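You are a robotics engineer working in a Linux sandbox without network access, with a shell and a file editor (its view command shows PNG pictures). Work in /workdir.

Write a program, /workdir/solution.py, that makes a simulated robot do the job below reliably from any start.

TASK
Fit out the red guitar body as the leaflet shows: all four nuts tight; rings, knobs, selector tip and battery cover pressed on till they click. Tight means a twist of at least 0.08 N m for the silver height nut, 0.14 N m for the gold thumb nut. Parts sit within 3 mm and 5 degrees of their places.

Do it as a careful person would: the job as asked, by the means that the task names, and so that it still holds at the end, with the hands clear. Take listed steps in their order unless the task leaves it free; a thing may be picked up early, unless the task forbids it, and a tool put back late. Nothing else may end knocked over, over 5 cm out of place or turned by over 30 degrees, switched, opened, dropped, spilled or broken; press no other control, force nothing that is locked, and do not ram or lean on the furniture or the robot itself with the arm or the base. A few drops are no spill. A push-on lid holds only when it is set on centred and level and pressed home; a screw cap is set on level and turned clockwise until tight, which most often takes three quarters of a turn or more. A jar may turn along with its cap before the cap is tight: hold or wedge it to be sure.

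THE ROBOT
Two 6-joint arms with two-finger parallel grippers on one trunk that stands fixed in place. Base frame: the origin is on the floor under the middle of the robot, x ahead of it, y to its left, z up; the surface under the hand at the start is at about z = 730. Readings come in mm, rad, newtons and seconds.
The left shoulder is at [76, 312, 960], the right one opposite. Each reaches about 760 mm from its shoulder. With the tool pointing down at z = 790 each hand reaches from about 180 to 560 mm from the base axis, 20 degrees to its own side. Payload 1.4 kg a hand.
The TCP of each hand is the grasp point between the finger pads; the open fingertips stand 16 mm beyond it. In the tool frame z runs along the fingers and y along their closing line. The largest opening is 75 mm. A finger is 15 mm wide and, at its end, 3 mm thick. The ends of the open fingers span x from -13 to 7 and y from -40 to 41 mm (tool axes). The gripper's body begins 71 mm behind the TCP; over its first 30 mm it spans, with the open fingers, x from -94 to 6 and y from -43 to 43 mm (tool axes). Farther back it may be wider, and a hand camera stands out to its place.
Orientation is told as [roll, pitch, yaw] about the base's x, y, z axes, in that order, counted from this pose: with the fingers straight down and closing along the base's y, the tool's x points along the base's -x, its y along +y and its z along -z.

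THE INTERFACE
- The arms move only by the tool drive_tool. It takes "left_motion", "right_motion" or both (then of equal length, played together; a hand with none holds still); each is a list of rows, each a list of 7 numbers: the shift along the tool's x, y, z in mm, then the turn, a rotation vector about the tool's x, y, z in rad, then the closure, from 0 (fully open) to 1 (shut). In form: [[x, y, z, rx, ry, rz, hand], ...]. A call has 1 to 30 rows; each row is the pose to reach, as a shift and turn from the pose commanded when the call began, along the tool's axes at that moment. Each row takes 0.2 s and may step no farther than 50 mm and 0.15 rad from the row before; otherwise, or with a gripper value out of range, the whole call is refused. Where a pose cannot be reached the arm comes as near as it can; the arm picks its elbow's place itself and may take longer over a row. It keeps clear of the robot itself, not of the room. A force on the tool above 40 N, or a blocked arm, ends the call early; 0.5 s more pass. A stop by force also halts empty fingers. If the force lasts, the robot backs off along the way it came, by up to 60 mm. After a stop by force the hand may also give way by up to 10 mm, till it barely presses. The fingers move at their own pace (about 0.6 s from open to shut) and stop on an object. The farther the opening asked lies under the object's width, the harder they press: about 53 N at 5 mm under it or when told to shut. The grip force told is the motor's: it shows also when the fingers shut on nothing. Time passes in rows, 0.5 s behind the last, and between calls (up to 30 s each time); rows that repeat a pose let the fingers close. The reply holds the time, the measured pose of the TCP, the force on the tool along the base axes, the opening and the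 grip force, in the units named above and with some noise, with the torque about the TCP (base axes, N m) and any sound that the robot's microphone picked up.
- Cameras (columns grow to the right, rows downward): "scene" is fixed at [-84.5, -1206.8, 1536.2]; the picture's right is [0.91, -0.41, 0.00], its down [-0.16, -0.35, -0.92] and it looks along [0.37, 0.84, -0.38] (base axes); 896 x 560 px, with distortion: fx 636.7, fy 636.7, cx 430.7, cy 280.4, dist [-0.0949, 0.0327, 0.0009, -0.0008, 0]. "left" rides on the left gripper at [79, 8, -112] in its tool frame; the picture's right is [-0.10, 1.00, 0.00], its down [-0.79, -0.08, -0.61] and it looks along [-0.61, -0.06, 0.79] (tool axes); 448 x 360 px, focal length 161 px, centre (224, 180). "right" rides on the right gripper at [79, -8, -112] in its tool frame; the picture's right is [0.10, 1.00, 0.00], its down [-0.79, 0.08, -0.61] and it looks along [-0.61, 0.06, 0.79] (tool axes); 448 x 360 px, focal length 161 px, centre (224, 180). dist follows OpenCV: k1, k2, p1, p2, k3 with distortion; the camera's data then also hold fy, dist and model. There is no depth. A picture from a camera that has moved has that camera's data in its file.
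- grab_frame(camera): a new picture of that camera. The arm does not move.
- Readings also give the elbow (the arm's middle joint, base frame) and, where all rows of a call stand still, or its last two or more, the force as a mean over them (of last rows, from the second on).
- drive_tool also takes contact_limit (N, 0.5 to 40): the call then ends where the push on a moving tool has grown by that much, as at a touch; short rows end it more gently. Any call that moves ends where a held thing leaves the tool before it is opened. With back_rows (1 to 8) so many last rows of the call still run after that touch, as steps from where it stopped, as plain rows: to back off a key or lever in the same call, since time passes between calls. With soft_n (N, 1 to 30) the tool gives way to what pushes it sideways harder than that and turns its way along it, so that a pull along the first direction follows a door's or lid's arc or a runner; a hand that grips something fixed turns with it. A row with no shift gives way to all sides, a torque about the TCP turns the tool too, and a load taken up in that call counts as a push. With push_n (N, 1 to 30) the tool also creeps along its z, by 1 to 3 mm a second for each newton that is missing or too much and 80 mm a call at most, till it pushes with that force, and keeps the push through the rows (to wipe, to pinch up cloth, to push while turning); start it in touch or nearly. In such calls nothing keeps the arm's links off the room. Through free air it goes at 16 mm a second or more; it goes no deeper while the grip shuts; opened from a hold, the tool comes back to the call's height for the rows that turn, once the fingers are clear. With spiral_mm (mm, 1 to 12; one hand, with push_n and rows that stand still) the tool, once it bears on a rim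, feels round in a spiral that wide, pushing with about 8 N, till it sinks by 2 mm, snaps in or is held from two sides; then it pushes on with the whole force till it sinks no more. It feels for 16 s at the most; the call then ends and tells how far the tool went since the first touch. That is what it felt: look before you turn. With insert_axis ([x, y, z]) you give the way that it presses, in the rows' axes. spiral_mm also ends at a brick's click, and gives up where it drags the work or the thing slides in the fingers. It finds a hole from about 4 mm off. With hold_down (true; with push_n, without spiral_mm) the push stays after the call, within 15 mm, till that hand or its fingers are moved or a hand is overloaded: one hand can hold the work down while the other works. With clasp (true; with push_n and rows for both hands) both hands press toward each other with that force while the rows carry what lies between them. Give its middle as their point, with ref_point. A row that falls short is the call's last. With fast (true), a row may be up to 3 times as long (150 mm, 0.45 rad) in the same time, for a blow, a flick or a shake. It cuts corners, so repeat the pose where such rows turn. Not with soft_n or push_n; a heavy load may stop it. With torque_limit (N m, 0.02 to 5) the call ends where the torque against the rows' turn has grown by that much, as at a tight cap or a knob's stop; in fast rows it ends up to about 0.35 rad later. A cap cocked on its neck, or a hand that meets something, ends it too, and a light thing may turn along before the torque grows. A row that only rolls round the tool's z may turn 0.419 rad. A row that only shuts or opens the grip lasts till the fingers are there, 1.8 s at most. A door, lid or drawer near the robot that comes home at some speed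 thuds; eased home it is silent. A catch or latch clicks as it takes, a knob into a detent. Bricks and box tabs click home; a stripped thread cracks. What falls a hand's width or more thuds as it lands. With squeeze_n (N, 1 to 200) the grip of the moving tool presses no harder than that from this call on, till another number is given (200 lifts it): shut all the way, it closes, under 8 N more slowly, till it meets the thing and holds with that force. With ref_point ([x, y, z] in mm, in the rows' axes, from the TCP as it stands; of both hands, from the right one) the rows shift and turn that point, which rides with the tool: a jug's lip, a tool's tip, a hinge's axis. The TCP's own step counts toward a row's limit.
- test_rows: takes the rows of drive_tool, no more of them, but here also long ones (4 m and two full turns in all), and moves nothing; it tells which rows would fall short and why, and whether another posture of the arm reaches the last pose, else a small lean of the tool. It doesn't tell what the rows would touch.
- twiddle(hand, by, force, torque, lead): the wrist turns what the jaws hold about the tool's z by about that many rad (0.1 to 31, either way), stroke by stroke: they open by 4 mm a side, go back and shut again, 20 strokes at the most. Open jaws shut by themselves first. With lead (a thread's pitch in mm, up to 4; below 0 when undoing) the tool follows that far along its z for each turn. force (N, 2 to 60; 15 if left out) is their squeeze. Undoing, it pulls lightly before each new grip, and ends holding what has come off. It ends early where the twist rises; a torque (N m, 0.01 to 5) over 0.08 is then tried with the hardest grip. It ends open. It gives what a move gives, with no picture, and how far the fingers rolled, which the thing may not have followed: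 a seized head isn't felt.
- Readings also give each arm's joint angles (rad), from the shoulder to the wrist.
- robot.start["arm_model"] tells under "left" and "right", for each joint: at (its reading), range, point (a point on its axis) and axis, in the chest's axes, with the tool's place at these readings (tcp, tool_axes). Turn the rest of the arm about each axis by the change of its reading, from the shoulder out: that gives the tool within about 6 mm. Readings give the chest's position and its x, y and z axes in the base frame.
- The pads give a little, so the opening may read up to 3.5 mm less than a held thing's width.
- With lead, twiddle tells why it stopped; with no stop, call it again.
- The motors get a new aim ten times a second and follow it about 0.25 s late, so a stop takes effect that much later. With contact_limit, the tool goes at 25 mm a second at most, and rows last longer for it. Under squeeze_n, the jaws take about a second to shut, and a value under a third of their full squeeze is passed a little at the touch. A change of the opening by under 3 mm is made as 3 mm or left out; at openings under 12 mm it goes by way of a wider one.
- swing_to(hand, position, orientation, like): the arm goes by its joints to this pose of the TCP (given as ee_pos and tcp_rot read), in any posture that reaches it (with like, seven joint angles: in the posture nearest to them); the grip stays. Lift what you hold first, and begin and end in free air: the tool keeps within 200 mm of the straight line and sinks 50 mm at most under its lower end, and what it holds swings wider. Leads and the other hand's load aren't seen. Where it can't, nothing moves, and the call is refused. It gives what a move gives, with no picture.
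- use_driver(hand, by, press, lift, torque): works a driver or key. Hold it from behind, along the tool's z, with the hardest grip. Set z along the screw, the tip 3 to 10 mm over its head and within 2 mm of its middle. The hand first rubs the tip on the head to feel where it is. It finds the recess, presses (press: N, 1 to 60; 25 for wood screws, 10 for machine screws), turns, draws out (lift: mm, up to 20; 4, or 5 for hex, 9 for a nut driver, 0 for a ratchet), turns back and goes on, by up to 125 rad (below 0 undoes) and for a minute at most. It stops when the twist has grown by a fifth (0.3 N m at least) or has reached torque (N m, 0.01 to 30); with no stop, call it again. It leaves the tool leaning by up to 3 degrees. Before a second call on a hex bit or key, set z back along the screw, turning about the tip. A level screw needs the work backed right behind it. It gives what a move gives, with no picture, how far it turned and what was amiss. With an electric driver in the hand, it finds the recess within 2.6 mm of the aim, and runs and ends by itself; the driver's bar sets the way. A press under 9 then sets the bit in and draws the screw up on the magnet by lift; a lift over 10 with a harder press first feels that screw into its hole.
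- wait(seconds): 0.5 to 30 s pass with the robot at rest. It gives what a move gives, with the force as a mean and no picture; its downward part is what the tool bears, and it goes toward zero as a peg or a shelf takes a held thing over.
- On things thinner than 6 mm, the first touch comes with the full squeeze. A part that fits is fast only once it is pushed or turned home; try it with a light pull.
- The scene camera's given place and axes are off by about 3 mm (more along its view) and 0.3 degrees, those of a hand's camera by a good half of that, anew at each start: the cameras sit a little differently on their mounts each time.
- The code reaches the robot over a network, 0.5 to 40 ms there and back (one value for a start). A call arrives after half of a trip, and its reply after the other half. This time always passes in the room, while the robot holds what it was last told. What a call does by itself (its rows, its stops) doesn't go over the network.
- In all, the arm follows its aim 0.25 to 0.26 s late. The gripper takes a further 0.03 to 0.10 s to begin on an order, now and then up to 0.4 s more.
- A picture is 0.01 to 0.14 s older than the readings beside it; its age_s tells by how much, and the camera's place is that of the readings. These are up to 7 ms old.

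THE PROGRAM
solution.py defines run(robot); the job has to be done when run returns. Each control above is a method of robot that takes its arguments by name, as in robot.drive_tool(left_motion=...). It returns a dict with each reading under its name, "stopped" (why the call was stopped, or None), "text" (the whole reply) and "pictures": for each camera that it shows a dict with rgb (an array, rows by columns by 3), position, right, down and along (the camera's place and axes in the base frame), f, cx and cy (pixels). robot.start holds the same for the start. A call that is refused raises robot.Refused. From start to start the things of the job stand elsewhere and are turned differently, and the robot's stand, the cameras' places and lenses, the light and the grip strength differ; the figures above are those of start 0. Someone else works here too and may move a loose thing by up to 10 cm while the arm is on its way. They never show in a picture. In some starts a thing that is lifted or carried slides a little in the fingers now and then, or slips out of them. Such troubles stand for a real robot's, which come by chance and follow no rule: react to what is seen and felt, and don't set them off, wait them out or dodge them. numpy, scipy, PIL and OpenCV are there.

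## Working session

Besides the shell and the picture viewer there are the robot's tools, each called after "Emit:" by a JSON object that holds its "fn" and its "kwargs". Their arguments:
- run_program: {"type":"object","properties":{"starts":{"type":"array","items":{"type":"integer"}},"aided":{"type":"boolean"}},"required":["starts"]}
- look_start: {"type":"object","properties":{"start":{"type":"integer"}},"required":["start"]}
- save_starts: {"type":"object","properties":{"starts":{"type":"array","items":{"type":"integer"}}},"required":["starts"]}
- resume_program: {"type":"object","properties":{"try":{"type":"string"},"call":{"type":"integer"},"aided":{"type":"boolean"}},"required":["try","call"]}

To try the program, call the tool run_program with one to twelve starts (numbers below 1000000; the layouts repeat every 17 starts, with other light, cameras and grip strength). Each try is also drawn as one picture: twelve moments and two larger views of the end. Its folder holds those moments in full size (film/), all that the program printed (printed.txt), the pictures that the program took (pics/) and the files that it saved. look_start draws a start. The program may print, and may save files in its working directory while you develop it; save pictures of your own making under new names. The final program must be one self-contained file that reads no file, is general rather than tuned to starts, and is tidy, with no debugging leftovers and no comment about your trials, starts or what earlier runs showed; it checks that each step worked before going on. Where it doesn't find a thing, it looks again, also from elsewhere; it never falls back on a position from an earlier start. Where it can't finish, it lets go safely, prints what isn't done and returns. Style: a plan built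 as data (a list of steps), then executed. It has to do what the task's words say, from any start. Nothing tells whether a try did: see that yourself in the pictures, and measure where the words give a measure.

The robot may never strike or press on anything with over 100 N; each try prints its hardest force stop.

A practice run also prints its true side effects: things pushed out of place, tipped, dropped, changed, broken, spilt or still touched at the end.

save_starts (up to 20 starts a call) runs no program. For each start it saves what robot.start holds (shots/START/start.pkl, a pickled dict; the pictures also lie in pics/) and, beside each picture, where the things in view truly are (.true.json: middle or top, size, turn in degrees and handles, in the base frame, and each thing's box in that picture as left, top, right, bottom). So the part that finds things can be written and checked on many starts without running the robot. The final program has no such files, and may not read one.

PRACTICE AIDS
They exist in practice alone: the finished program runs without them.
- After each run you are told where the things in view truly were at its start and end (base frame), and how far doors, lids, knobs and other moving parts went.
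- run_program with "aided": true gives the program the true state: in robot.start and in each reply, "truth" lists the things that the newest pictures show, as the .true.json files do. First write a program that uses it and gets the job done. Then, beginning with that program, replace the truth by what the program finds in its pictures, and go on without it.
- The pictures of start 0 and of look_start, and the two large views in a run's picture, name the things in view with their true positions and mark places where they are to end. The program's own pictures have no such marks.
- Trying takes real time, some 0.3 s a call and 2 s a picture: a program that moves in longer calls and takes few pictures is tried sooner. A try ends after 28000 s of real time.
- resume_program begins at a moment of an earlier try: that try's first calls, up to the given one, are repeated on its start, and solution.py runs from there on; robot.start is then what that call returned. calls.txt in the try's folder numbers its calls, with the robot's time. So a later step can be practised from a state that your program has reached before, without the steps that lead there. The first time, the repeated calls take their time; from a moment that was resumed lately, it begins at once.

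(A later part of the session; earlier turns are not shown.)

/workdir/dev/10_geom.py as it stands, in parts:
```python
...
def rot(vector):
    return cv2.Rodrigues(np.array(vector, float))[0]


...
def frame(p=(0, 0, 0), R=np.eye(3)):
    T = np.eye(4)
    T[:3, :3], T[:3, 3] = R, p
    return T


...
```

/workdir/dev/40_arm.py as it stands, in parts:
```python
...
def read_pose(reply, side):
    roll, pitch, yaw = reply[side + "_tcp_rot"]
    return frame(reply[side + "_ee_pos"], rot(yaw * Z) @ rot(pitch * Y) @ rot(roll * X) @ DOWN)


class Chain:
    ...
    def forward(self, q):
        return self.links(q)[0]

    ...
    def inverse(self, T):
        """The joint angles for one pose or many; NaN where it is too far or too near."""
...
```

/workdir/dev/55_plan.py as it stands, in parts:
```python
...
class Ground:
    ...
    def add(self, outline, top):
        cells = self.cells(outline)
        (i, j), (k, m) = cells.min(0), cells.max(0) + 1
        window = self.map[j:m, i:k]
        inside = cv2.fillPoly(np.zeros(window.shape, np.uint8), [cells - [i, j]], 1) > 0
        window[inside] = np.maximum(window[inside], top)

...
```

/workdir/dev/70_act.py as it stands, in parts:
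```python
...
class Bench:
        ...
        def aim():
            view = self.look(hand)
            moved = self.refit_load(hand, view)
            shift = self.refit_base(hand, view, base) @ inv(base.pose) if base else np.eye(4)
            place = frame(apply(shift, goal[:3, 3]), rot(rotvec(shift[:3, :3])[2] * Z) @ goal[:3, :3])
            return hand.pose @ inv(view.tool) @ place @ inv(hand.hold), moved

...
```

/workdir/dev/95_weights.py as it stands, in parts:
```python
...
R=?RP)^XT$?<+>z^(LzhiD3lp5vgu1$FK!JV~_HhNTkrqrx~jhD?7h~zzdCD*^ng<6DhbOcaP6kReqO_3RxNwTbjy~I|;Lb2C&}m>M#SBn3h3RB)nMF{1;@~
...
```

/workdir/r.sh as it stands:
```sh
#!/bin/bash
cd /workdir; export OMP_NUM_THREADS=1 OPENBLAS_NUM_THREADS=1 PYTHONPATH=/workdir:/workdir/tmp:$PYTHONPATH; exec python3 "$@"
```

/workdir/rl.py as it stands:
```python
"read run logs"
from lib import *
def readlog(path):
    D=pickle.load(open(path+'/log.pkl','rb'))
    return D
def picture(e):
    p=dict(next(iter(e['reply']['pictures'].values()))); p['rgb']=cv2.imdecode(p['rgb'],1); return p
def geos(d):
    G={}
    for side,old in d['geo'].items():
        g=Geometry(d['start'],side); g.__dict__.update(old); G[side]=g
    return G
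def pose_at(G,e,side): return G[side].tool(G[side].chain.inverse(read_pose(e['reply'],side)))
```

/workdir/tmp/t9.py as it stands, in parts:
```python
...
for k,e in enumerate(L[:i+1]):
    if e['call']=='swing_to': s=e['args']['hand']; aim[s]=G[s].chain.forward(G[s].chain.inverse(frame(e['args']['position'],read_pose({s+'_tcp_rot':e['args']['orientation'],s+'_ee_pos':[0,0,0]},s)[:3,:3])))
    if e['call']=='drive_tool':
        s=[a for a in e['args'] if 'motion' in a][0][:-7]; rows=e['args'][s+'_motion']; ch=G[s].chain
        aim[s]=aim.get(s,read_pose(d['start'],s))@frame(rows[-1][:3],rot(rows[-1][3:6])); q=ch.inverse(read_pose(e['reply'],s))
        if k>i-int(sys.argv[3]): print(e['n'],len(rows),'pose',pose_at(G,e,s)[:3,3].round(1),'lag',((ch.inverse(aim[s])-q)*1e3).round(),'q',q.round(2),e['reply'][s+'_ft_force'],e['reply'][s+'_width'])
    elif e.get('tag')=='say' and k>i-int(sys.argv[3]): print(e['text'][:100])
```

```bash
cd /workdir; cat > tmp/t10.py <<'E'
from rl import *
import matplotlib; 
E
cat > tmp/t10.py <<'E'
from rl import *
for run in sys.argv[1:]:
  d=readlog(run); G=geos(d); L=d['log']; aim={}; R={'left':[],'right':[]}; texts=set()
  for k,e in enumerate(L):
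    if e['call']=='swing_to': s=e['args']['hand']; aim[s]=G[s].chain.forward(G[s].chain.inverse(frame(e['args']['position'],read_pose({s+'_tcp_rot':e['args']['orientation'],s+'_ee_pos':[0,0,0]},s)[:3,:3]))); R[s].append([e['n']]+[np.nan]*10)
    if e['call']=='drive_tool':
        s=[a for a in e['args'] if 'motion' in a][0][:-7]; rows=np.array(e['args'][s+'_motion']); ch=G[s].chain
        aim[s]=aim.get(s,read_pose(d['start'],s))@frame(rows[-1][:3],rot(rows[-1][3:6])); T=read_pose(e['reply'],s); q=ch.inverse(T)
        for l in e['reply']['text'].split('\n'):
            if not l.startswith(('left_','right_','chest','t:','truth','heard')): texts.add(re.sub(r'[-\d.]+','#',l)[:150])
        if len(rows)>=10 and np.allclose(rows[-2],rows[-3]) and np.allclose(rows[-4],rows[-5]) and not np.allclose(rows[-1],rows[-2]) and np.abs(np.array(e['reply'][s+'_ft_force'])).max()<12:
            R[s].append([e['n'],q[2],*(aim[s][:3,3]-T[:3,3]),*((ch.inverse(aim[s])-q)*1e3)])
  print(texts)
  for s in R:
    A=np.array(R[s]); print(run,s,'relax at',A[np.isnan(A[:,1]),0].astype(int)); A=A[~np.isnan(A[:,1])]
    for B in np.array_split(A,9): print('  n %4d q3 %.2f'%(B[0,0],np.median(B[:,1])),np.median(B[:,2:5],0).round(1),np.median(B[:,5:],0).round(),'sd',B[:,5:].std(0).round())
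E
./r.sh tmp/t10.py runs/021_start63 | cut -c1-420
```

```text
{"right joints allow a turn about the tool's z of: [#, #]", 'stopped in row # (left hand): the held thing left the tool; the commanded pose is now the measured one', "left joints allow a turn about the tool's z of: [#, #]"}
runs/021_start63 left relax at [   3  268  278  288  297  306  316  321  331  343  353  372  381  401  410  440  485  511  536  562  747  756  775  785  795  800  810  820  830  840  850  860  870  880  890  900  911  921  932
  942  953  965  974  984  996 1002 1012 1022 1032 1042 1053 1063 1074 1086 1096 1106 1117 1128 1139 1152 1163 1174 1184 1194 1200 1360 1495 1519]
  n   67 q3 1.05 [ 1.8 -1.   4. ] [ 1. -5. -7.  3. -0. -1.] sd [2. 5. 8. 4. 2. 2.]
  n  199 q3 1.06 [ 2.4 -0.1  3.3] [-2. -2. -9.  3.  0. -2.] sd [1. 4. 8. 4. 1. 2.]
  n  387 q3 1.09 [ 2.7 -0.2  4.1] [-1. -5. -7.  2.  1. -0.] sd [2. 4. 8. 4. 2. 2.]
  n  652 q3 1.17 [2.1 0.3 2.9] [-2. -1. -6.  2.  1. -0.] sd [1. 5. 8. 4. 1. 2.]
  n  847 q3 1.17 [1.8 0.4 3.4] [-2. -4. -4.  1.  1. -0.] sd [1. 4. 7. 4. 1. 2.]
  n 1048 q3 1.17 [ 2.1 -0.1  3.2] [-1. -3. -7.  2.  1. -1.] sd [2. 4. 6. 3. 1. 2.]
  n 1218 q3 1.71 [ 1.9 -0.6  3. ] [-0. -5. -5.  1.  0.  1.] sd [2. 2. 3. 3. 1. 2.]
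  n 1398 q3 0.95 [ 2.5 -1.5  6.4] [ 1. -8. -8.  1. -1.  0.] sd [2. 6. 8. 5. 2. 2.]
  n 1568 q3 0.94 [ 2.  -1.4  4.8] [-1. -7. -6.  2. -2. -1.] sd [ 2.  4. 11.  6.  2.  2.]
runs/021_start63 right relax at [  33 1841]
  n 1659 q3 1.70 [-1.6  1.7  1.3] [  2. -10.  11. -10.  -3.  -0.] sd [4. 3. 4. 1. 4. 4.]
  n 1681 q3 0.87 [-1.4  3.3  4.4] [  6. -18.  14. -13.   1.   6.] sd [2. 8. 9. 6. 1. 2.]
  n 1707 q3 2.32 [-2.3  0.8 -0.6] [ 6. -3.  9. -8. -1.  4.] sd [2. 5. 3. 5. 3. 2.]
  n 1782 q3 1.86 [-1.8  1.3  0.9] [  5. -11.  12.  -8.  -0.   4.] sd [3. 5. 6. 4. 3. 3.]
  n 1815 q3 0.76 [-1.8  0.3  2.7] [ -1. -24.  39. -23.  -2.  -2.] sd [ 4.  8. 17. 10.  2.  4.]
  n 1840 q3 0.77 [1.5 0.1 2.6] [-1. -6. -8.  2. -2. -1.] sd [ 1.  7. 14.  8.  2.  2.]
  n 1869 q3 0.91 [1.3 0.6 1.5] [-0. -2. -2. -5. -2. -0.] sd [1. 6. 9. 6. 3. 2.]
  n 1904 q3 0.71 [0.7 1.9 4.2] [ 1. -6. -3. -1.  2.  1.] sd [ 1.  6. 13.  7.  2.  1.]
  n 1921 q3 0.73 [1.4 1.5 3.3] [ -0.   1. -12.   6.   0.   0.] sd [1. 4. 9. 6. 3. 2.]
```

```bash
cd /workdir && wc -l dev/*.py | cut -c1-60 && tail -3 tmp/net2.log && tail -5 tmp/label.log | cut -c1-200; ps aux | grep python | head
```

```text
   222 dev/10_geom.py
   135 dev/20_shapes.py
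   195 dev/25_kinds.py
   136 dev/30_fit.py
   162 dev/40_arm.py
   212 dev/45_hand.py
    59 dev/50_body.py
   161 dev/55_plan.py
   207 dev/60_see.py
   383 dev/70_act.py
   104 dev/80_job.py
   842 dev/95_weights.py
    28 dev/base0.py
    73 dev/base1.py
    25 dev/kin0.py
  2944 total
60000 4925s loss 0.1522 up 0.137 [0.99 0.81 0.53 0.63 0.66 0.82 0.8  0.77 0.85 0.6  0.73 0.09 0.73 0.79]
65000 5346s loss 0.1434 up 0.172 [0.99 0.84 0.6  0.66 0.73 0.83 0.85 0.79 0.87 0.66 0.75 0.11 0.72 0.75]
70000 5773s loss 0.1359 up 0.120 [0.99 0.85 0.59 0.69 0.67 0.81 0.86 0.78 0.86 0.64 0.73 0.1  0.69 0.8 ]
021_start63 180 low 3; 
agent     5684  0.0  0.0   4320  2692 ?        S    20:44   0:00 grep python
```

```bash
cd /workdir && cat dev/10_geom.py dev/20_shapes.py dev/25_kinds.py
```

```text
import base64
import contextlib
import functools
import io
import itertools
import re
import zlib
from dataclasses import dataclass, field
from types import SimpleNamespace

import cv2
import numpy as np
from scipy.spatial import ConvexHull
from scipy.spatial.transform import Rotation

# ---------------------------------------------------------------- geometry

X, Y, Z = np.eye(3)
DOWN = np.diag([-1.0, 1.0, -1.0])  # tool axes with the fingers straight down


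def unit(v):
    return v / (np.linalg.norm(v, axis=-1, keepdims=True) + 1e-12)


def cross(a, b):
    i, j = [1, 2, 0], [2, 0, 1]
    return a[..., i] * b[..., j] - a[..., j] * b[..., i]


def rot(vector):
    return cv2.Rodrigues(np.array(vector, float))[0]


def rotvec(R):
    return cv2.Rodrigues(np.ascontiguousarray(R, float))[0].ravel()


def frame(p=(0, 0, 0), R=np.eye(3)):
    T = np.eye(4)
    T[:3, :3], T[:3, 3] = R, p
    return T


def inv(T):
    return frame(-T[:3, :3].T @ T[:3, 3], T[:3, :3].T)


def apply(T, points):
    return np.asarray(points, float) @ T[:3, :3].T + T[:3, 3]


def nudge(T, twist):
    """T shifted by twist[:3] and turned about its own origin by twist[3:], in world axes."""
    return frame(T[:3, 3] + twist[:3], rot(twist[3:]) @ T[:3, :3])


def twist_to(T, goal):
    return np.r_[goal[:3, 3] - T[:3, 3], rotvec(goal[:3, :3] @ T[:3, :3].T)]


def carry(origin, other):
    """The matrix that turns a twist about one origin into the same motion about another."""
    M = np.eye(6)
    M[:3, 3:] = cross(np.eye(3), other - origin).T
    return M


def raised(T, height):
    return frame(T[:3, 3] + height * Z, T[:3, :3])


def angle(a, b):
    return float(np.arccos(np.clip(unit(a) @ unit(b), -1, 1)))


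def turn_onto(a, b):
    """The least rotation that takes direction a to direction b."""
    axis = cross(a, b)
    if np.linalg.norm(axis) < 1e-9:
        axis = cross(a, X if abs(a[0]) < 0.9 else Y)
    return rot(unit(axis) * angle(a, b))


def spread(shift, turn):
    """A diagonal pose covariance from standard deviations in mm and rad."""
    return np.diag(np.r_[np.broadcast_to(shift, 3), np.broadcast_to(turn, 3)] ** 2.0)


def circle(r, x=0.0, y=0.0, n=24):
    t = np.arange(n) * 2 * np.pi / n
    return np.c_[x + r * np.cos(t), y + r * np.sin(t)]


def rectangle(length, width, x=0.0, y=0.0, corner=0.0):
    signs = np.array([[1, 1], [-1, 1], [-1, -1], [1, -1]])
    centres = signs * [length / 2 - corner, width / 2 - corner] + [x, y]
    if not corner:
        return centres
    t = np.arange(4)[:, None] * np.pi / 2 + np.linspace(0, np.pi / 2, 4)
    return (centres[:, None] + corner * np.stack([np.cos(t), np.sin(t)], -1)).reshape(-1, 2)


def at_height(outline, z):
    return np.c_[outline, np.full(len(outline), float(z))]


class Solid:
    """A convex body: its corners and its bounding planes."""

    def __init__(self, points):
        self.hull = ConvexHull(points)
        self.corners = np.asarray(points, float)[self.hull.vertices]
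        self.planes = np.unique(self.hull.equations.round(5), axis=0)
        self.middle = self.corners.mean(0)
        self.radius = np.linalg.norm(self.corners - self.middle, axis=1).max()

    def blocks(self, points, eye):
        """Which lines of sight from the eye to these points pass through the body."""
        a = points @ self.planes[:, :3].T + self.planes[:, 3]
        b = (self.planes[:, :3] @ eye + self.planes[:, 3]) - a
        t = -a / np.where(np.abs(b) < 1e-9, 1e-9, b)
        enter = np.where(b < 0, t, 0).max(1)
        leave = np.where(b >= 0, t, 1).min(1)
        return (leave - enter) * np.linalg.norm(eye - points, axis=1) > 0.5

    def gap(self, points):
        """A lower bound of each point's distance from the body; negative inside."""
        return (points @ self.planes[:, :3].T + self.planes[:, 3]).max(-1)


class Shape:
    """Convex solids, and samples along the edges that a picture of them may show.

    A sample is a row: point, direction, the normals of the two faces, whether it shows
    only as an outline, weight, and whether it is a pocket's rim (dark inside).
    """

    def __init__(self, step=2.5):
        self.step, self.solids, self.edges = step, [], np.zeros((0, 15))

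    def line(self, a, b, n1, n2, smooth=False, weight=1.0, rim=False):
        length = np.linalg.norm(b - a)
        n = max(1, round(length / self.step))
        points = a + (b - a) * ((np.arange(n) + 0.5) / n)[:, None]
        rest = np.r_[unit(b - a), n1, n2, smooth, weight * length / n / self.step, rim]
        self.edges = np.vstack([self.edges, np.c_[points, np.tile(rest, (n, 1))]])
        return self

    def solid(self, *layers, weight=1.0):
        """Add the convex hull of (outline, height) layers."""
        body = Solid(np.vstack([at_height(*layer) for layer in layers]))
        self.solids.append(body)
        hull = body.hull
        for i, j in np.ndindex(hull.neighbors.shape):
            k = hull.neighbors[i, j]
            n1, n2 = hull.equations[i, :3], hull.equations[k, :3]
            if weight and k > i and n1 @ n2 < 0.9999:
                a, b = hull.points[np.delete(hull.simplices[i], j)]
                self.line(a, b, n1, n2, n1 @ n2 > 0.6, weight)
        return self

    def prism(self, outline, low, high, weight=1.0):
        return self.solid((outline, low), (outline, high), weight=weight)

    def lathe(self, *profile, x=0.0, y=0.0, weight=1.0):
        """Add a turned body from (radius, height) pairs."""
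        n = 24 if max(r for r, _ in profile) > 4 else 12
        return self.solid(*[(circle(r, x, y, n), z) for r, z in profile], weight=weight)

    def mark(self, outline, z, side=1, weight=1.0, rim=False):
        """Add a closed line on a face that looks up (side 1) or down (side -1)."""
        points = at_height(outline, z)
        for a, b in zip(points, np.roll(points, -1, 0)):
            self.line(a, b, side * Z, side * Z, False, weight, rim)
        return self

    def rounded(self, inset):
        """Draw the edges in a little, as they show on a body whose edges are rounded."""
        n1, n2 = self.edges[:, 6:9], self.edges[:, 9:12]
        alike = (n1 * n2).sum(1, keepdims=True)
        self.edges[:, :3] -= inset * (n1 + n2) / (1 + alike) * (alike < 0.9999)
        return self

    def corners(self):
        return np.vstack([body.corners for body in self.solids])

    def skin(self, n):
        """About n even samples of the surface: points, and normals as long as the area that each stands for."""
        faces = np.vstack([body.hull.points[body.hull.simplices] for body in self.solids])
        normals = np.vstack([body.hull.equations[:, :3] for body in self.solids])
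        area = np.cumsum(np.linalg.norm(cross(faces[:, 1] - faces[:, 0], faces[:, 2] - faces[:, 0]), axis=1)) / 2
        k = np.arange(n)[:, None] + 0.5
        i = np.searchsorted(area, k[:, 0] / n * area[-1])
        u, v = np.sqrt(k * 0.7549 % 1), k * 0.5698 % 1
        points = (1 - u) * faces[i, 0] + u * (1 - v) * faces[i, 1] + u * v * faces[i, 2]
        outside = self.gap(points + 0.3 * normals[i]) > 0
        return points[outside], normals[i][outside] * area[-1] / n

    def blocks(self, points, eye):
        hidden = np.zeros(len(points), bool)
        for body in self.solids:
            near = np.linalg.norm(cross(unit(points - eye), body.middle - eye), axis=1) < body.radius
            hidden[near] |= body.blocks(points[near], eye)
        return hidden

    def gap(self, points):
        return np.min([body.gap(points) for body in self.solids], 0)

    def seen_from(self, eye):
        """The edge samples that an eye at this place in the shape's own frame can see."""
        e = self.edges
        sight = unit(eye - e[:, :3])
        f1, f2 = (sight * e[:, 6:9]).sum(1), (sight * e[:, 9:12]).sum(1)
        e = e[np.where(e[:, 12] > 0, f1 * f2 < 0, np.maximum(f1, f2) > 0.12)]
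        return e[~self.blocks(e[:, :3] + 0.5 * (e[:, 6:9] + e[:, 9:12]), eye)]

    def outline_only(self):
        shape = Shape()
        shape.edges = self.edges
        return shape


# ---------------------------------------------------------------- the things of the job (mm)

TABLE_Z, BOARD_Z, BODY_Z = 730.0, 742.0, 778.0
SHAFT_X = 27.6


def pickup_shape():
    side = rectangle(37.3, 69.1, corner=2)
    shape = Shape().solid((side, -11), (side, 11.6), (rectangle(35.3, 67.1, corner=1), 12.6))
    shape.prism(rectangle(34, 66), -13, -11, weight=0).mark(rectangle(36.3, 68.1), 12.7, weight=0.5)
    for x in (-9, 9):
        for y in (np.arange(6) - 2.5) * 10.2:
            shape.mark(circle(2.5, x, y, 6), 13.6, weight=0.6)
    return shape


def bar_shape(width, length, half, y, bore):
    shape = Shape().prism(rectangle(width, length), -half, half)
    return shape.mark(circle(bore, 0, y, 10), half).mark(circle(bore, 0, -y, 10), half).rounded(0.15)


def plate_shape():
    shape = Shape().prism(rectangle(92, 30, corner=9), -2, 1.3)
    for x in (-SHAFT_X, SHAFT_X):
        shape.lathe((8.5, -16.5), (10, -15), (10, -2), x=x, weight=0.5).lathe((5.3, 1.3), (5.3, 3), x=x, weight=0)
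        shape.lathe((2.7, 1.3), (2.7, 13.6), (1, 16.5), x=x, weight=1.5)
    return shape.rounded(-0.1)


def selector_shape():
    shape = Shape(2).lathe((8.6, -21), (8.6, -6), weight=0.6).lathe((16, -6), (16, -5))
    return shape.lathe((7.5, -5), (7.5, 4.5)).lathe((1.8, 4.5), (1.8, 18.5), (0.7, 20.5), weight=1.5)


def battery_shape():
    shape = Shape().prism(rectangle(44.8, 25.4, -1.5), -8.5, 8.5)
    return shape.prism(rectangle(3, 18, 22.4), -3, 3, weight=0).rounded(0.35)


def ring_shape():
    outer, inner = rectangle(52, 92), rectangle(39.6, 72.1)
    shape = Shape()
    shape.edges = Shape().prism(outer, -4, 4).mark(inner, 4).mark(inner, -4).rounded(0.25).edges
    for i in range(4):
        shape.prism(np.array([outer[i - 1], outer[i], inner[i], inner[i - 1]]), -4, 4, weight=0)
    return shape


def nut_shape(r, half, bore):
    shape = Shape(2).lathe((r, -half), (r, half))
    return shape.mark(circle(bore, n=10), half).mark(circle(bore, n=10), -half, -1).rounded(0.15)


def knob_shape():
    shape = Shape(2).lathe((10.6, -7.9), (10, 5.3), (8.6, 8.4)).lathe((10, -8.5), (10, -7.9), weight=0)
    return shape.mark(circle(8.5), 8.5, weight=1.5).mark(circle(3.2, n=10), -8.5, -1, weight=0.3)


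def tip_shape():
    dome = [(5.9 * np.cos(t), 5 + 4.6 * np.sin(t)) for t in (0, 0.45, 0.9, 1.35)]
    return Shape(1.5).lathe((6, -9.5), *dome).mark(circle(2.1, n=10), -9.5, -1)


def cover_shape():
    shape = Shape().prism(rectangle(66, 58, corner=2.7), -4, -0.9)
    return shape.prism(rectangle(33, 11.2), -0.9, 9, weight=0.4).prism(rectangle(56, 48), -9, -4, weight=0).rounded(0.3)


def finger_shape(side):
    """One finger about the TCP, with its inner face at y = 0, and the outline that the camera sees."""
    def section(front, back, outer, outer_back):
        return np.array([[front, 0], [front, outer], [back, outer_back], [back, 0]]) * [1, side]
    waist = (section(7, -22, 5.2, 3), -7)
    shape = Shape(2).solid((section(7, -5, 2, 2), 15.5), waist, weight=0)
    shape.solid(waist, (section(8, -80, 26, 12), -64), weight=0)
    facing = unit(np.array([0.6, 0, -0.8]))
    for nodes in ([[8.1, 0.7, 13.7], [6.8, 4.2, 3.5], [6.8, 5.2, -7.5], [7.7, 20.4, -47.5]],
                  [[-3.7, -0.4, 13.7], [-17, -0.4, -1.5], [-49.5, 1.9, -37.5]]):
        nodes = np.array(nodes) * [1, side, 1]
        for a, b in zip(nodes, nodes[1:]):
            shape.line(a, b, facing, facing)
    return shape


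FINGERS = {side: finger_shape(side) for side in (-1, 1)}
PALM = Shape().prism(rectangle(104, 96, -42), -101, -60, weight=0).lathe((34, -240), (34, -101), x=-44, weight=0)


def hand_pieces(width):
    return [(FINGERS[side], frame([0, side * width / 2, 0])) for side in (-1, 1)] + [(PALM, np.eye(4))]


# The guitar body's frame lies in its top face, with x toward the neck.
OUTLINE = np.array([
    (-170, 0), (-167, 35), (-160, 66), (-144, 97), (-119, 118), (-91, 126), (-56, 124), (-35, 114), (-10, 97),
    (10, 90), (30, 88), (50, 93), (81, 104), (116, 108), (147, 102), (167, 90), (172, 77), (162, 60), (131, 50),
    (111, 35), (106, 19), (106, -22), (94, -48), (107, -73), (107, -94), (93, -106), (71, -109), (40, -100),
    (15, -90), (-5, -87), (-30, -92), (-56, -106), (-81, -123), (-111, -126), (-137, -117), (-154, -97),
    (-165, -63), (-169, -30)], float)
BOARD = rectangle(850, 330, 3.2, -20.1)
TAIL_X, TAIL_Y, TAIL_TOP = -126.5, 41.0, 25.0
BRIDGE_X, BRIDGE_Y, BRIDGE_TOP = -79.3, 37.0, 21.0
PICKUP_X = (-28.5, 47.6)
PLATE_AT, BATTERY_AT, SELECTOR_AT = (-94.0, -83.1), (-88.5, 88.0), (65.7, -78.2)


def pocket_shapes():
    corner = np.array([[49.5, 27.4], [21.2, 27.4], [21.2, 48]]) / 2
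    half = np.vstack([corner, corner[::-1] * [-1, 1]])
    outlines = {"silver pickup": rectangle(38.9, 70.9, PICKUP_X[0]), "black pickup": rectangle(38.9, 70.9, PICKUP_X[1]),
                "plate": rectangle(79.2, 21.7, *PLATE_AT), "battery": np.vstack([half, -half]) + BATTERY_AT,
                "selector": circle(9.5, *SELECTOR_AT, 16)}
    return {name: Shape(3).mark(outline, 0, rim=True) for name, outline in outlines.items()}


def body_shape():
    shape, depth = Shape(), BOARD_Z - BODY_Z
    x, y = OUTLINE.T
    for part in (x <= -30, (x >= -35) & (x <= 50), (x >= 30) & (y > 0), (x >= 40) & (x <= 107) & (y < 95)):
        shape.prism(OUTLINE[part], depth, -0.5, weight=0)
    return shape


def posts_shape():
    shape = Shape(2)
    for x, y, top in ((TAIL_X, TAIL_Y, TAIL_TOP), (BRIDGE_X, BRIDGE_Y, BRIDGE_TOP)):
        for side in (-1, 1):
            shape.lathe((2.2, 0), (2.2, top - 1.5), (1, top), x=x, y=side * y)
    return shape


POCKETS, BODY, POSTS = pocket_shapes(), body_shape(), posts_shape()
BOARD_EDGE = Shape(10).mark(BOARD, BOARD_Z - BODY_Z, weight=0.7)
BOARD_EDGE.solids = BODY.solids


# ---------------------------------------------------------------- the parts and the ways to hold them

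FULL_OPENING = 75.0
ROUND = 24  # so many turns about its axis stand for all those of a round part
PAD = np.array([[7, 16], [-7, 16], [-22, -10], [7, -10]], float)  # a finger's inner face (x, z)
LEANS = 48  # steps of the fingers' direction about the closing line
SIGHTS = unit(np.array([rot(2.4 * i * Z) @ [np.sqrt(1 - z * z), 0, z] for i, z in enumerate(np.linspace(-1, 1, 200))]))


def hand_points():
    """Points on the hand, with the side (-1, 0 or 1) with which each opens and whether it is a fingertip's."""
    finger = [(x, y, 16, 1) for x in (-7.5, -2.5, 2.5, 7) for y in (0, 2.5)]
    finger += [(x, y, z, 1) for back, outer, z in ((-10.5, 3.4, 11), (-13.5, 4, 6), (-17, 4.6, 0), (-22, 5.2, -7))
               for x in (back, 7) for y in (0, outer)]
    finger += [(x, y, z, 0) for back, outer, z in ((-36, 10, -21), (-50, 15, -35), (-92, 20, -50), (-92, 25, -64))
               for x, y in ((back, 0), (back, outer / 2), (back / 2, outer * 0.7), (8, 0), (8, outer))]
    points = [(x, side * y, z, side, tip) for x, y, z, tip in finger for side in (-1, 1)]
    body = [(x, z) for x in (-94, -70, -45, -20, 8) for z in (-66,)] + [(-94, -101), (8, -101)]
    points += [(x, y, z, 0, 0) for x, z in body for y in np.linspace(-44, 44, 6)]
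    camera = ((58, -108), (72, -98), (88, -104), (100, -120))
    points += [(x, y, z, 0, 0) for x, z in camera for y in np.linspace(-22, 22, 4)]
    points += [(-44 + x, y, z, 0, 0) for z in (-150, -230) for x, y in circle(36, n=6)]
    points = np.array(points, float)
    return points[:, :3], points[:, 3:4] * Y, points[:, 4] > 0


HAND, HAND_SIDE, HAND_TIP = hand_points()


def hand_at(width):
    return HAND + HAND_SIDE * np.asarray(width, float)[..., None, None] / 2


@dataclass(eq=False)
class Pinch:
    """Two opposite sides of a part: the middle between them, the closing line, the width,
    and half of the line along which the pads should touch."""
    centre: tuple
    axis: np.ndarray
    width: float
    line: np.ndarray
    cost: float = 0.0
    room: float = 8.0  # how far each finger stands off before it closes
    final: bool = True  # whether the part can be fitted in this hold

    @property
    def opening(self):
        return min(self.width + 2 * self.room, FULL_OPENING)


@dataclass(eq=False)
class Kind:
    name: str
    shape: Shape
    pinches: list
    turns: int = 2  # how many turns about its z leave it the same
    two_sided: bool = False  # the same upside down
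    topple: float = 0.0  # the slant (rad) from which it is sure to fall upright
    lies: tuple = (Z,)  # which of its axes may point up where it is found
    rests: tuple = (Z,)  # and which when it is set down
    count: int = 1

    def __post_init__(self):
        self.corners = self.shape.corners()
        self.skin, self.facing = self.shape.skin(300)
        self.area = np.maximum(self.facing @ unit(np.ones(3)), 0).sum()
        self.round = self.turns == ROUND
        self.radius = np.linalg.norm(self.corners[:, :2], axis=1).max()
        self.bottom, self.top = self.corners[:, 2].min(), self.corners[:, 2].max()
        alike = [rot(2 * np.pi * i / self.turns * Z) for i in range(self.turns)]
        self.alike = np.array([frame(R=R) for R in alike + [R @ rot(np.pi * Y) for R in alike if self.two_sided]])

    def edge_sights(self):
        """For each way to look at the part, which of its edge samples it does not hide itself."""
        e = self.shape.edges
        return np.array([~self.shape.blocks(e[:, :3] + 0.7 * (e[:, 6:9] + e[:, 9:12]), 170 * way) for way in SIGHTS])

    def edge_length(self):
        return np.mean([self.shape.seen_from(170 * way)[:, 13].sum() for way in SIGHTS[::10]])

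    def pad_spots(self, pinch, R):
        """Where on the pads a pinch may lie, the best place for each height, with the length that they touch."""
        spots = np.array([[x, 0, z] for x in np.arange(-8, 14.0) for z in np.arange(0, 25.0)])
        across = cross(pinch.axis, unit(pinch.line))
        touch = np.linspace(-1, 1, 15)[:, None] * pinch.line + np.array([-2, 0, 2])[:, None, None] * across
        edges = np.roll(PAD, -1, 0) - PAD
        inward = unit(np.c_[-edges[:, 1], edges[:, 0]])
        on_pad = (touch @ R + spots[:, None, None])[..., ::2] @ inward.T - (PAD * inward).sum(1)
        lengths = np.clip(on_pad.min(-1) + 0.5, 0, 1).mean(-1) * 2 * np.linalg.norm(pinch.line)
        held = np.minimum(0.7 * lengths.min(1) + 0.3 * lengths.mean(1), 12) - 0.03 * np.abs(spots[:, 0] - 1)
        best = set()
        for up in self.lies:
            if abs(up @ pinch.axis) < 0.5 and abs(up @ R[:, 2]) > 0.3 and (self.two_sided or up @ R[:, 2] < 0):
                levels = (spots @ (up @ R) / max(1, self.top / 5)).round()
                best |= {np.where(levels == level, held, 0).argmax() for level in np.unique(levels[held > 2.5])}
        return [(spots[i], held[i]) for i in sorted(best)]

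    def grasps(self):
        """The tool's poses in the part's frame, and for each its pinch, its lean and its cost."""
        poses, rows = [], []
        for (i, pinch), lean in itertools.product(enumerate(self.pinches), range(LEANS)):
            along = rot(2 * np.pi * lean / LEANS * pinch.axis) @ (-Z if abs(pinch.axis[2]) < 0.5 else X)
            R = np.c_[cross(pinch.axis, along), pinch.axis, along]
            for spot, held in self.pad_spots(pinch, R):
                T = frame(pinch.centre - R @ spot, R)
                if self.shape.gap(apply(T, hand_at(pinch.width + 2) + 2 * Z)).min() > 0:
                    poses.append(T)
                    rows.append((i, lean, pinch.cost + 8 / held, pinch.width, pinch.opening, pinch.final))
        pinch, lean, cost, width, opening, final = np.array(rows).T
        return SimpleNamespace(poses=np.array(poses), pinch=pinch.astype(int), lean=lean.astype(int),
                               cost=cost, width=width, opening=opening, final=final > 0)

    def toppled(self):
        """For each slant, and each grasp of the part held so aslant, the like grasp of the upright part."""
        g, steps, found = self.grasps, round(self.topple * LEANS / (2 * np.pi)), {}
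        for step, j in itertools.product(range(-steps, steps + 1), range(len(g.cost))):
            R = rot(2 * np.pi * step / LEANS * g.poses[j, :3, 1])
            place = resting(self, R, self.bottom * Z) @ g.poses[j, :, 3]
            like = (g.pinch == g.pinch[j]) & (g.lean == (g.lean[j] + step) % LEANS)
            far = np.where(like, np.abs(g.poses[:, 2, 3] - place[2]), np.inf)
            found.setdefault(step, []).append(far.argmin() if like.any() else j)
        return found


def resting(kind, R, spot):
    """The pose in which a part that is turned so stands on a spot."""
    return frame(spot - (kind.corners @ R.T)[:, 2].min() * Z, R)


def wall_pinches(centre, axis, width, reach):
    along = cross(Z, axis)
    return [Pinch(centre * axis + s * along, side * axis, width, 4 * Z, 1, final=False)
            for s in (-reach, 0, reach) for side in (-1, 1)]


SIDES = (Z, X, -X)
PICKUP_PINCHES = [Pinch((0, 0, 3), X, 38, 10 * Z), Pinch((0, 0, 0), Y, 70, 12 * Z, 3),
                  Pinch((0, 0, 0), Z, 26, 12 * X, 1, final=False)]
TAILPIECE = Kind("tailpiece", bar_shape(18, 102, 6.5, 41, 3.8),
                 [Pinch((0, y, 0), X, 18, 6.5 * Z, abs(y) / 15, final=abs(y) < 30) for y in (0, -22, 22, -44, 44)]
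                 + [Pinch((0, 0, 0), Z, 13, 9 * X, 1, final=False)], lies=SIDES + (-Z,), rests=SIDES)
HEIGHT_NUT = Kind("height nut", nut_shape(9.9, 4, 2.7),
                  [Pinch((0, 0, 0), Y, 20, 4 * Z), Pinch((0, 0, 0), Z, 8, 8 * X, 1, final=False)],
                  ROUND, True, 0.55, lies=(Z, X), rests=(Z, X), count=2)
BRIDGE = Kind("bridge", bar_shape(14, 92, 5, 37, 3.3),
              [Pinch((0, y, 0), X, 14, 5 * Z, abs(y) / 15, final=abs(y) < 30) for y in (0, -20, 20, -40, 40)]
              + [Pinch((0, 0, 0), Z, 10, 7 * X, 1, final=False)], lies=SIDES + (-Z,), rests=SIDES)
THUMB_NUT = Kind("thumb nut", nut_shape(10.4, 6, 3.3),
                 [Pinch((0, 0, 0), Y, 21, 6 * Z), Pinch((0, 0, 0), Z, 12, 8 * X, 1, final=False)],
                 ROUND, True, 0.55, lies=(Z, X), rests=(Z, X), count=2)
SILVER_PICKUP, BLACK_PICKUP = (Kind(colour + " pickup", pickup_shape(), PICKUP_PINCHES, topple=0.4,
                                    lies=SIDES + (-Z,), rests=SIDES) for colour in ("silver", "black"))
RING = Kind("ring", ring_shape(),
            [Pinch((0, 0, 0), X, 52, 4 * Z), *wall_pinches(41, Y, 10, 9), *wall_pinches(22.9, X, 6.2, 24)], count=2)
BATTERY = Kind("battery", battery_shape(),
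               [Pinch((0, 0, 0), Y, 26, 8.5 * Z), Pinch((0, 0, 0), X, 48, 8.5 * Z, 1),
                Pinch((0, 0, 0), Z, 17, 12 * Y, 1, final=False)], topple=0.4, lies=(Z, Y, -Y, -Z), rests=(Z, Y, -Y))
SELECTOR = Kind("selector", selector_shape(),
                [Pinch((0, 0, 0), Y, 15, 4.5 * Z, room=7), Pinch((0, 0, 12), Y, 3.6, 7 * Z, 2.5, room=10),
                 Pinch((0, 0, -5.5), Y, 32, 4 * Z, 3, final=False)], ROUND, lies=(Z, np.array([0.897, 0, 0.442])))
PLATE = Kind("control plate", plate_shape(),
             [Pinch((x, 0, -0.3), Y, 30, 8 * X, abs(x) / 15, final=not x) for x in (0, -SHAFT_X, SHAFT_X)]
             + [Pinch((SHAFT_X, 0, 9), rot(turn * Z) @ X, 5.4, 5 * Z, 2, final=False) for turn in np.arange(8) * np.pi / 4],
             lies=(Z, Y, -Y), topple=0.3)
COVER = Kind("battery cover", cover_shape(),
             [Pinch((0, 0, 4), Y, 11.2, 5 * Z), Pinch((0, 0, 4), X, 33, 5 * Z, 0.5)], topple=0.4)
TIP = Kind("selector tip", tip_shape(), [Pinch((0, 0, -1.5), Y, 12, 7.5 * Z)], ROUND, topple=0.27,
           lies=(Z, X), rests=(Z, X))
KNOB = Kind("knob", knob_shape(), [Pinch((0, 0, -1), Y, 21, 7 * Z), Pinch((0, 0, 0), Z, 17, 8 * X, 1, final=False)],
            ROUND, topple=0.4, lies=(Z, X, -Z), rests=(Z, X), count=2)
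KINDS = [TAILPIECE, HEIGHT_NUT, BRIDGE, THUMB_NUT, SILVER_PICKUP, BLACK_PICKUP, RING, BATTERY, SELECTOR, PLATE,
         COVER, TIP, KNOB]


@dataclass(eq=False)
class Part:
    kind: Kind
    pose: np.ndarray
    seen_at: float = np.inf  # from how far its pose was found
    fitted: bool = False
    seat: np.ndarray = None  # where a fitted part would be without any play

    @property
    def place(self):
        return self.pose[:3, 3]

    @property
    def upright(self):
        return (abs(self.pose[2, 2]) if self.kind.two_sided else self.pose[2, 2]) > 0.9995
```

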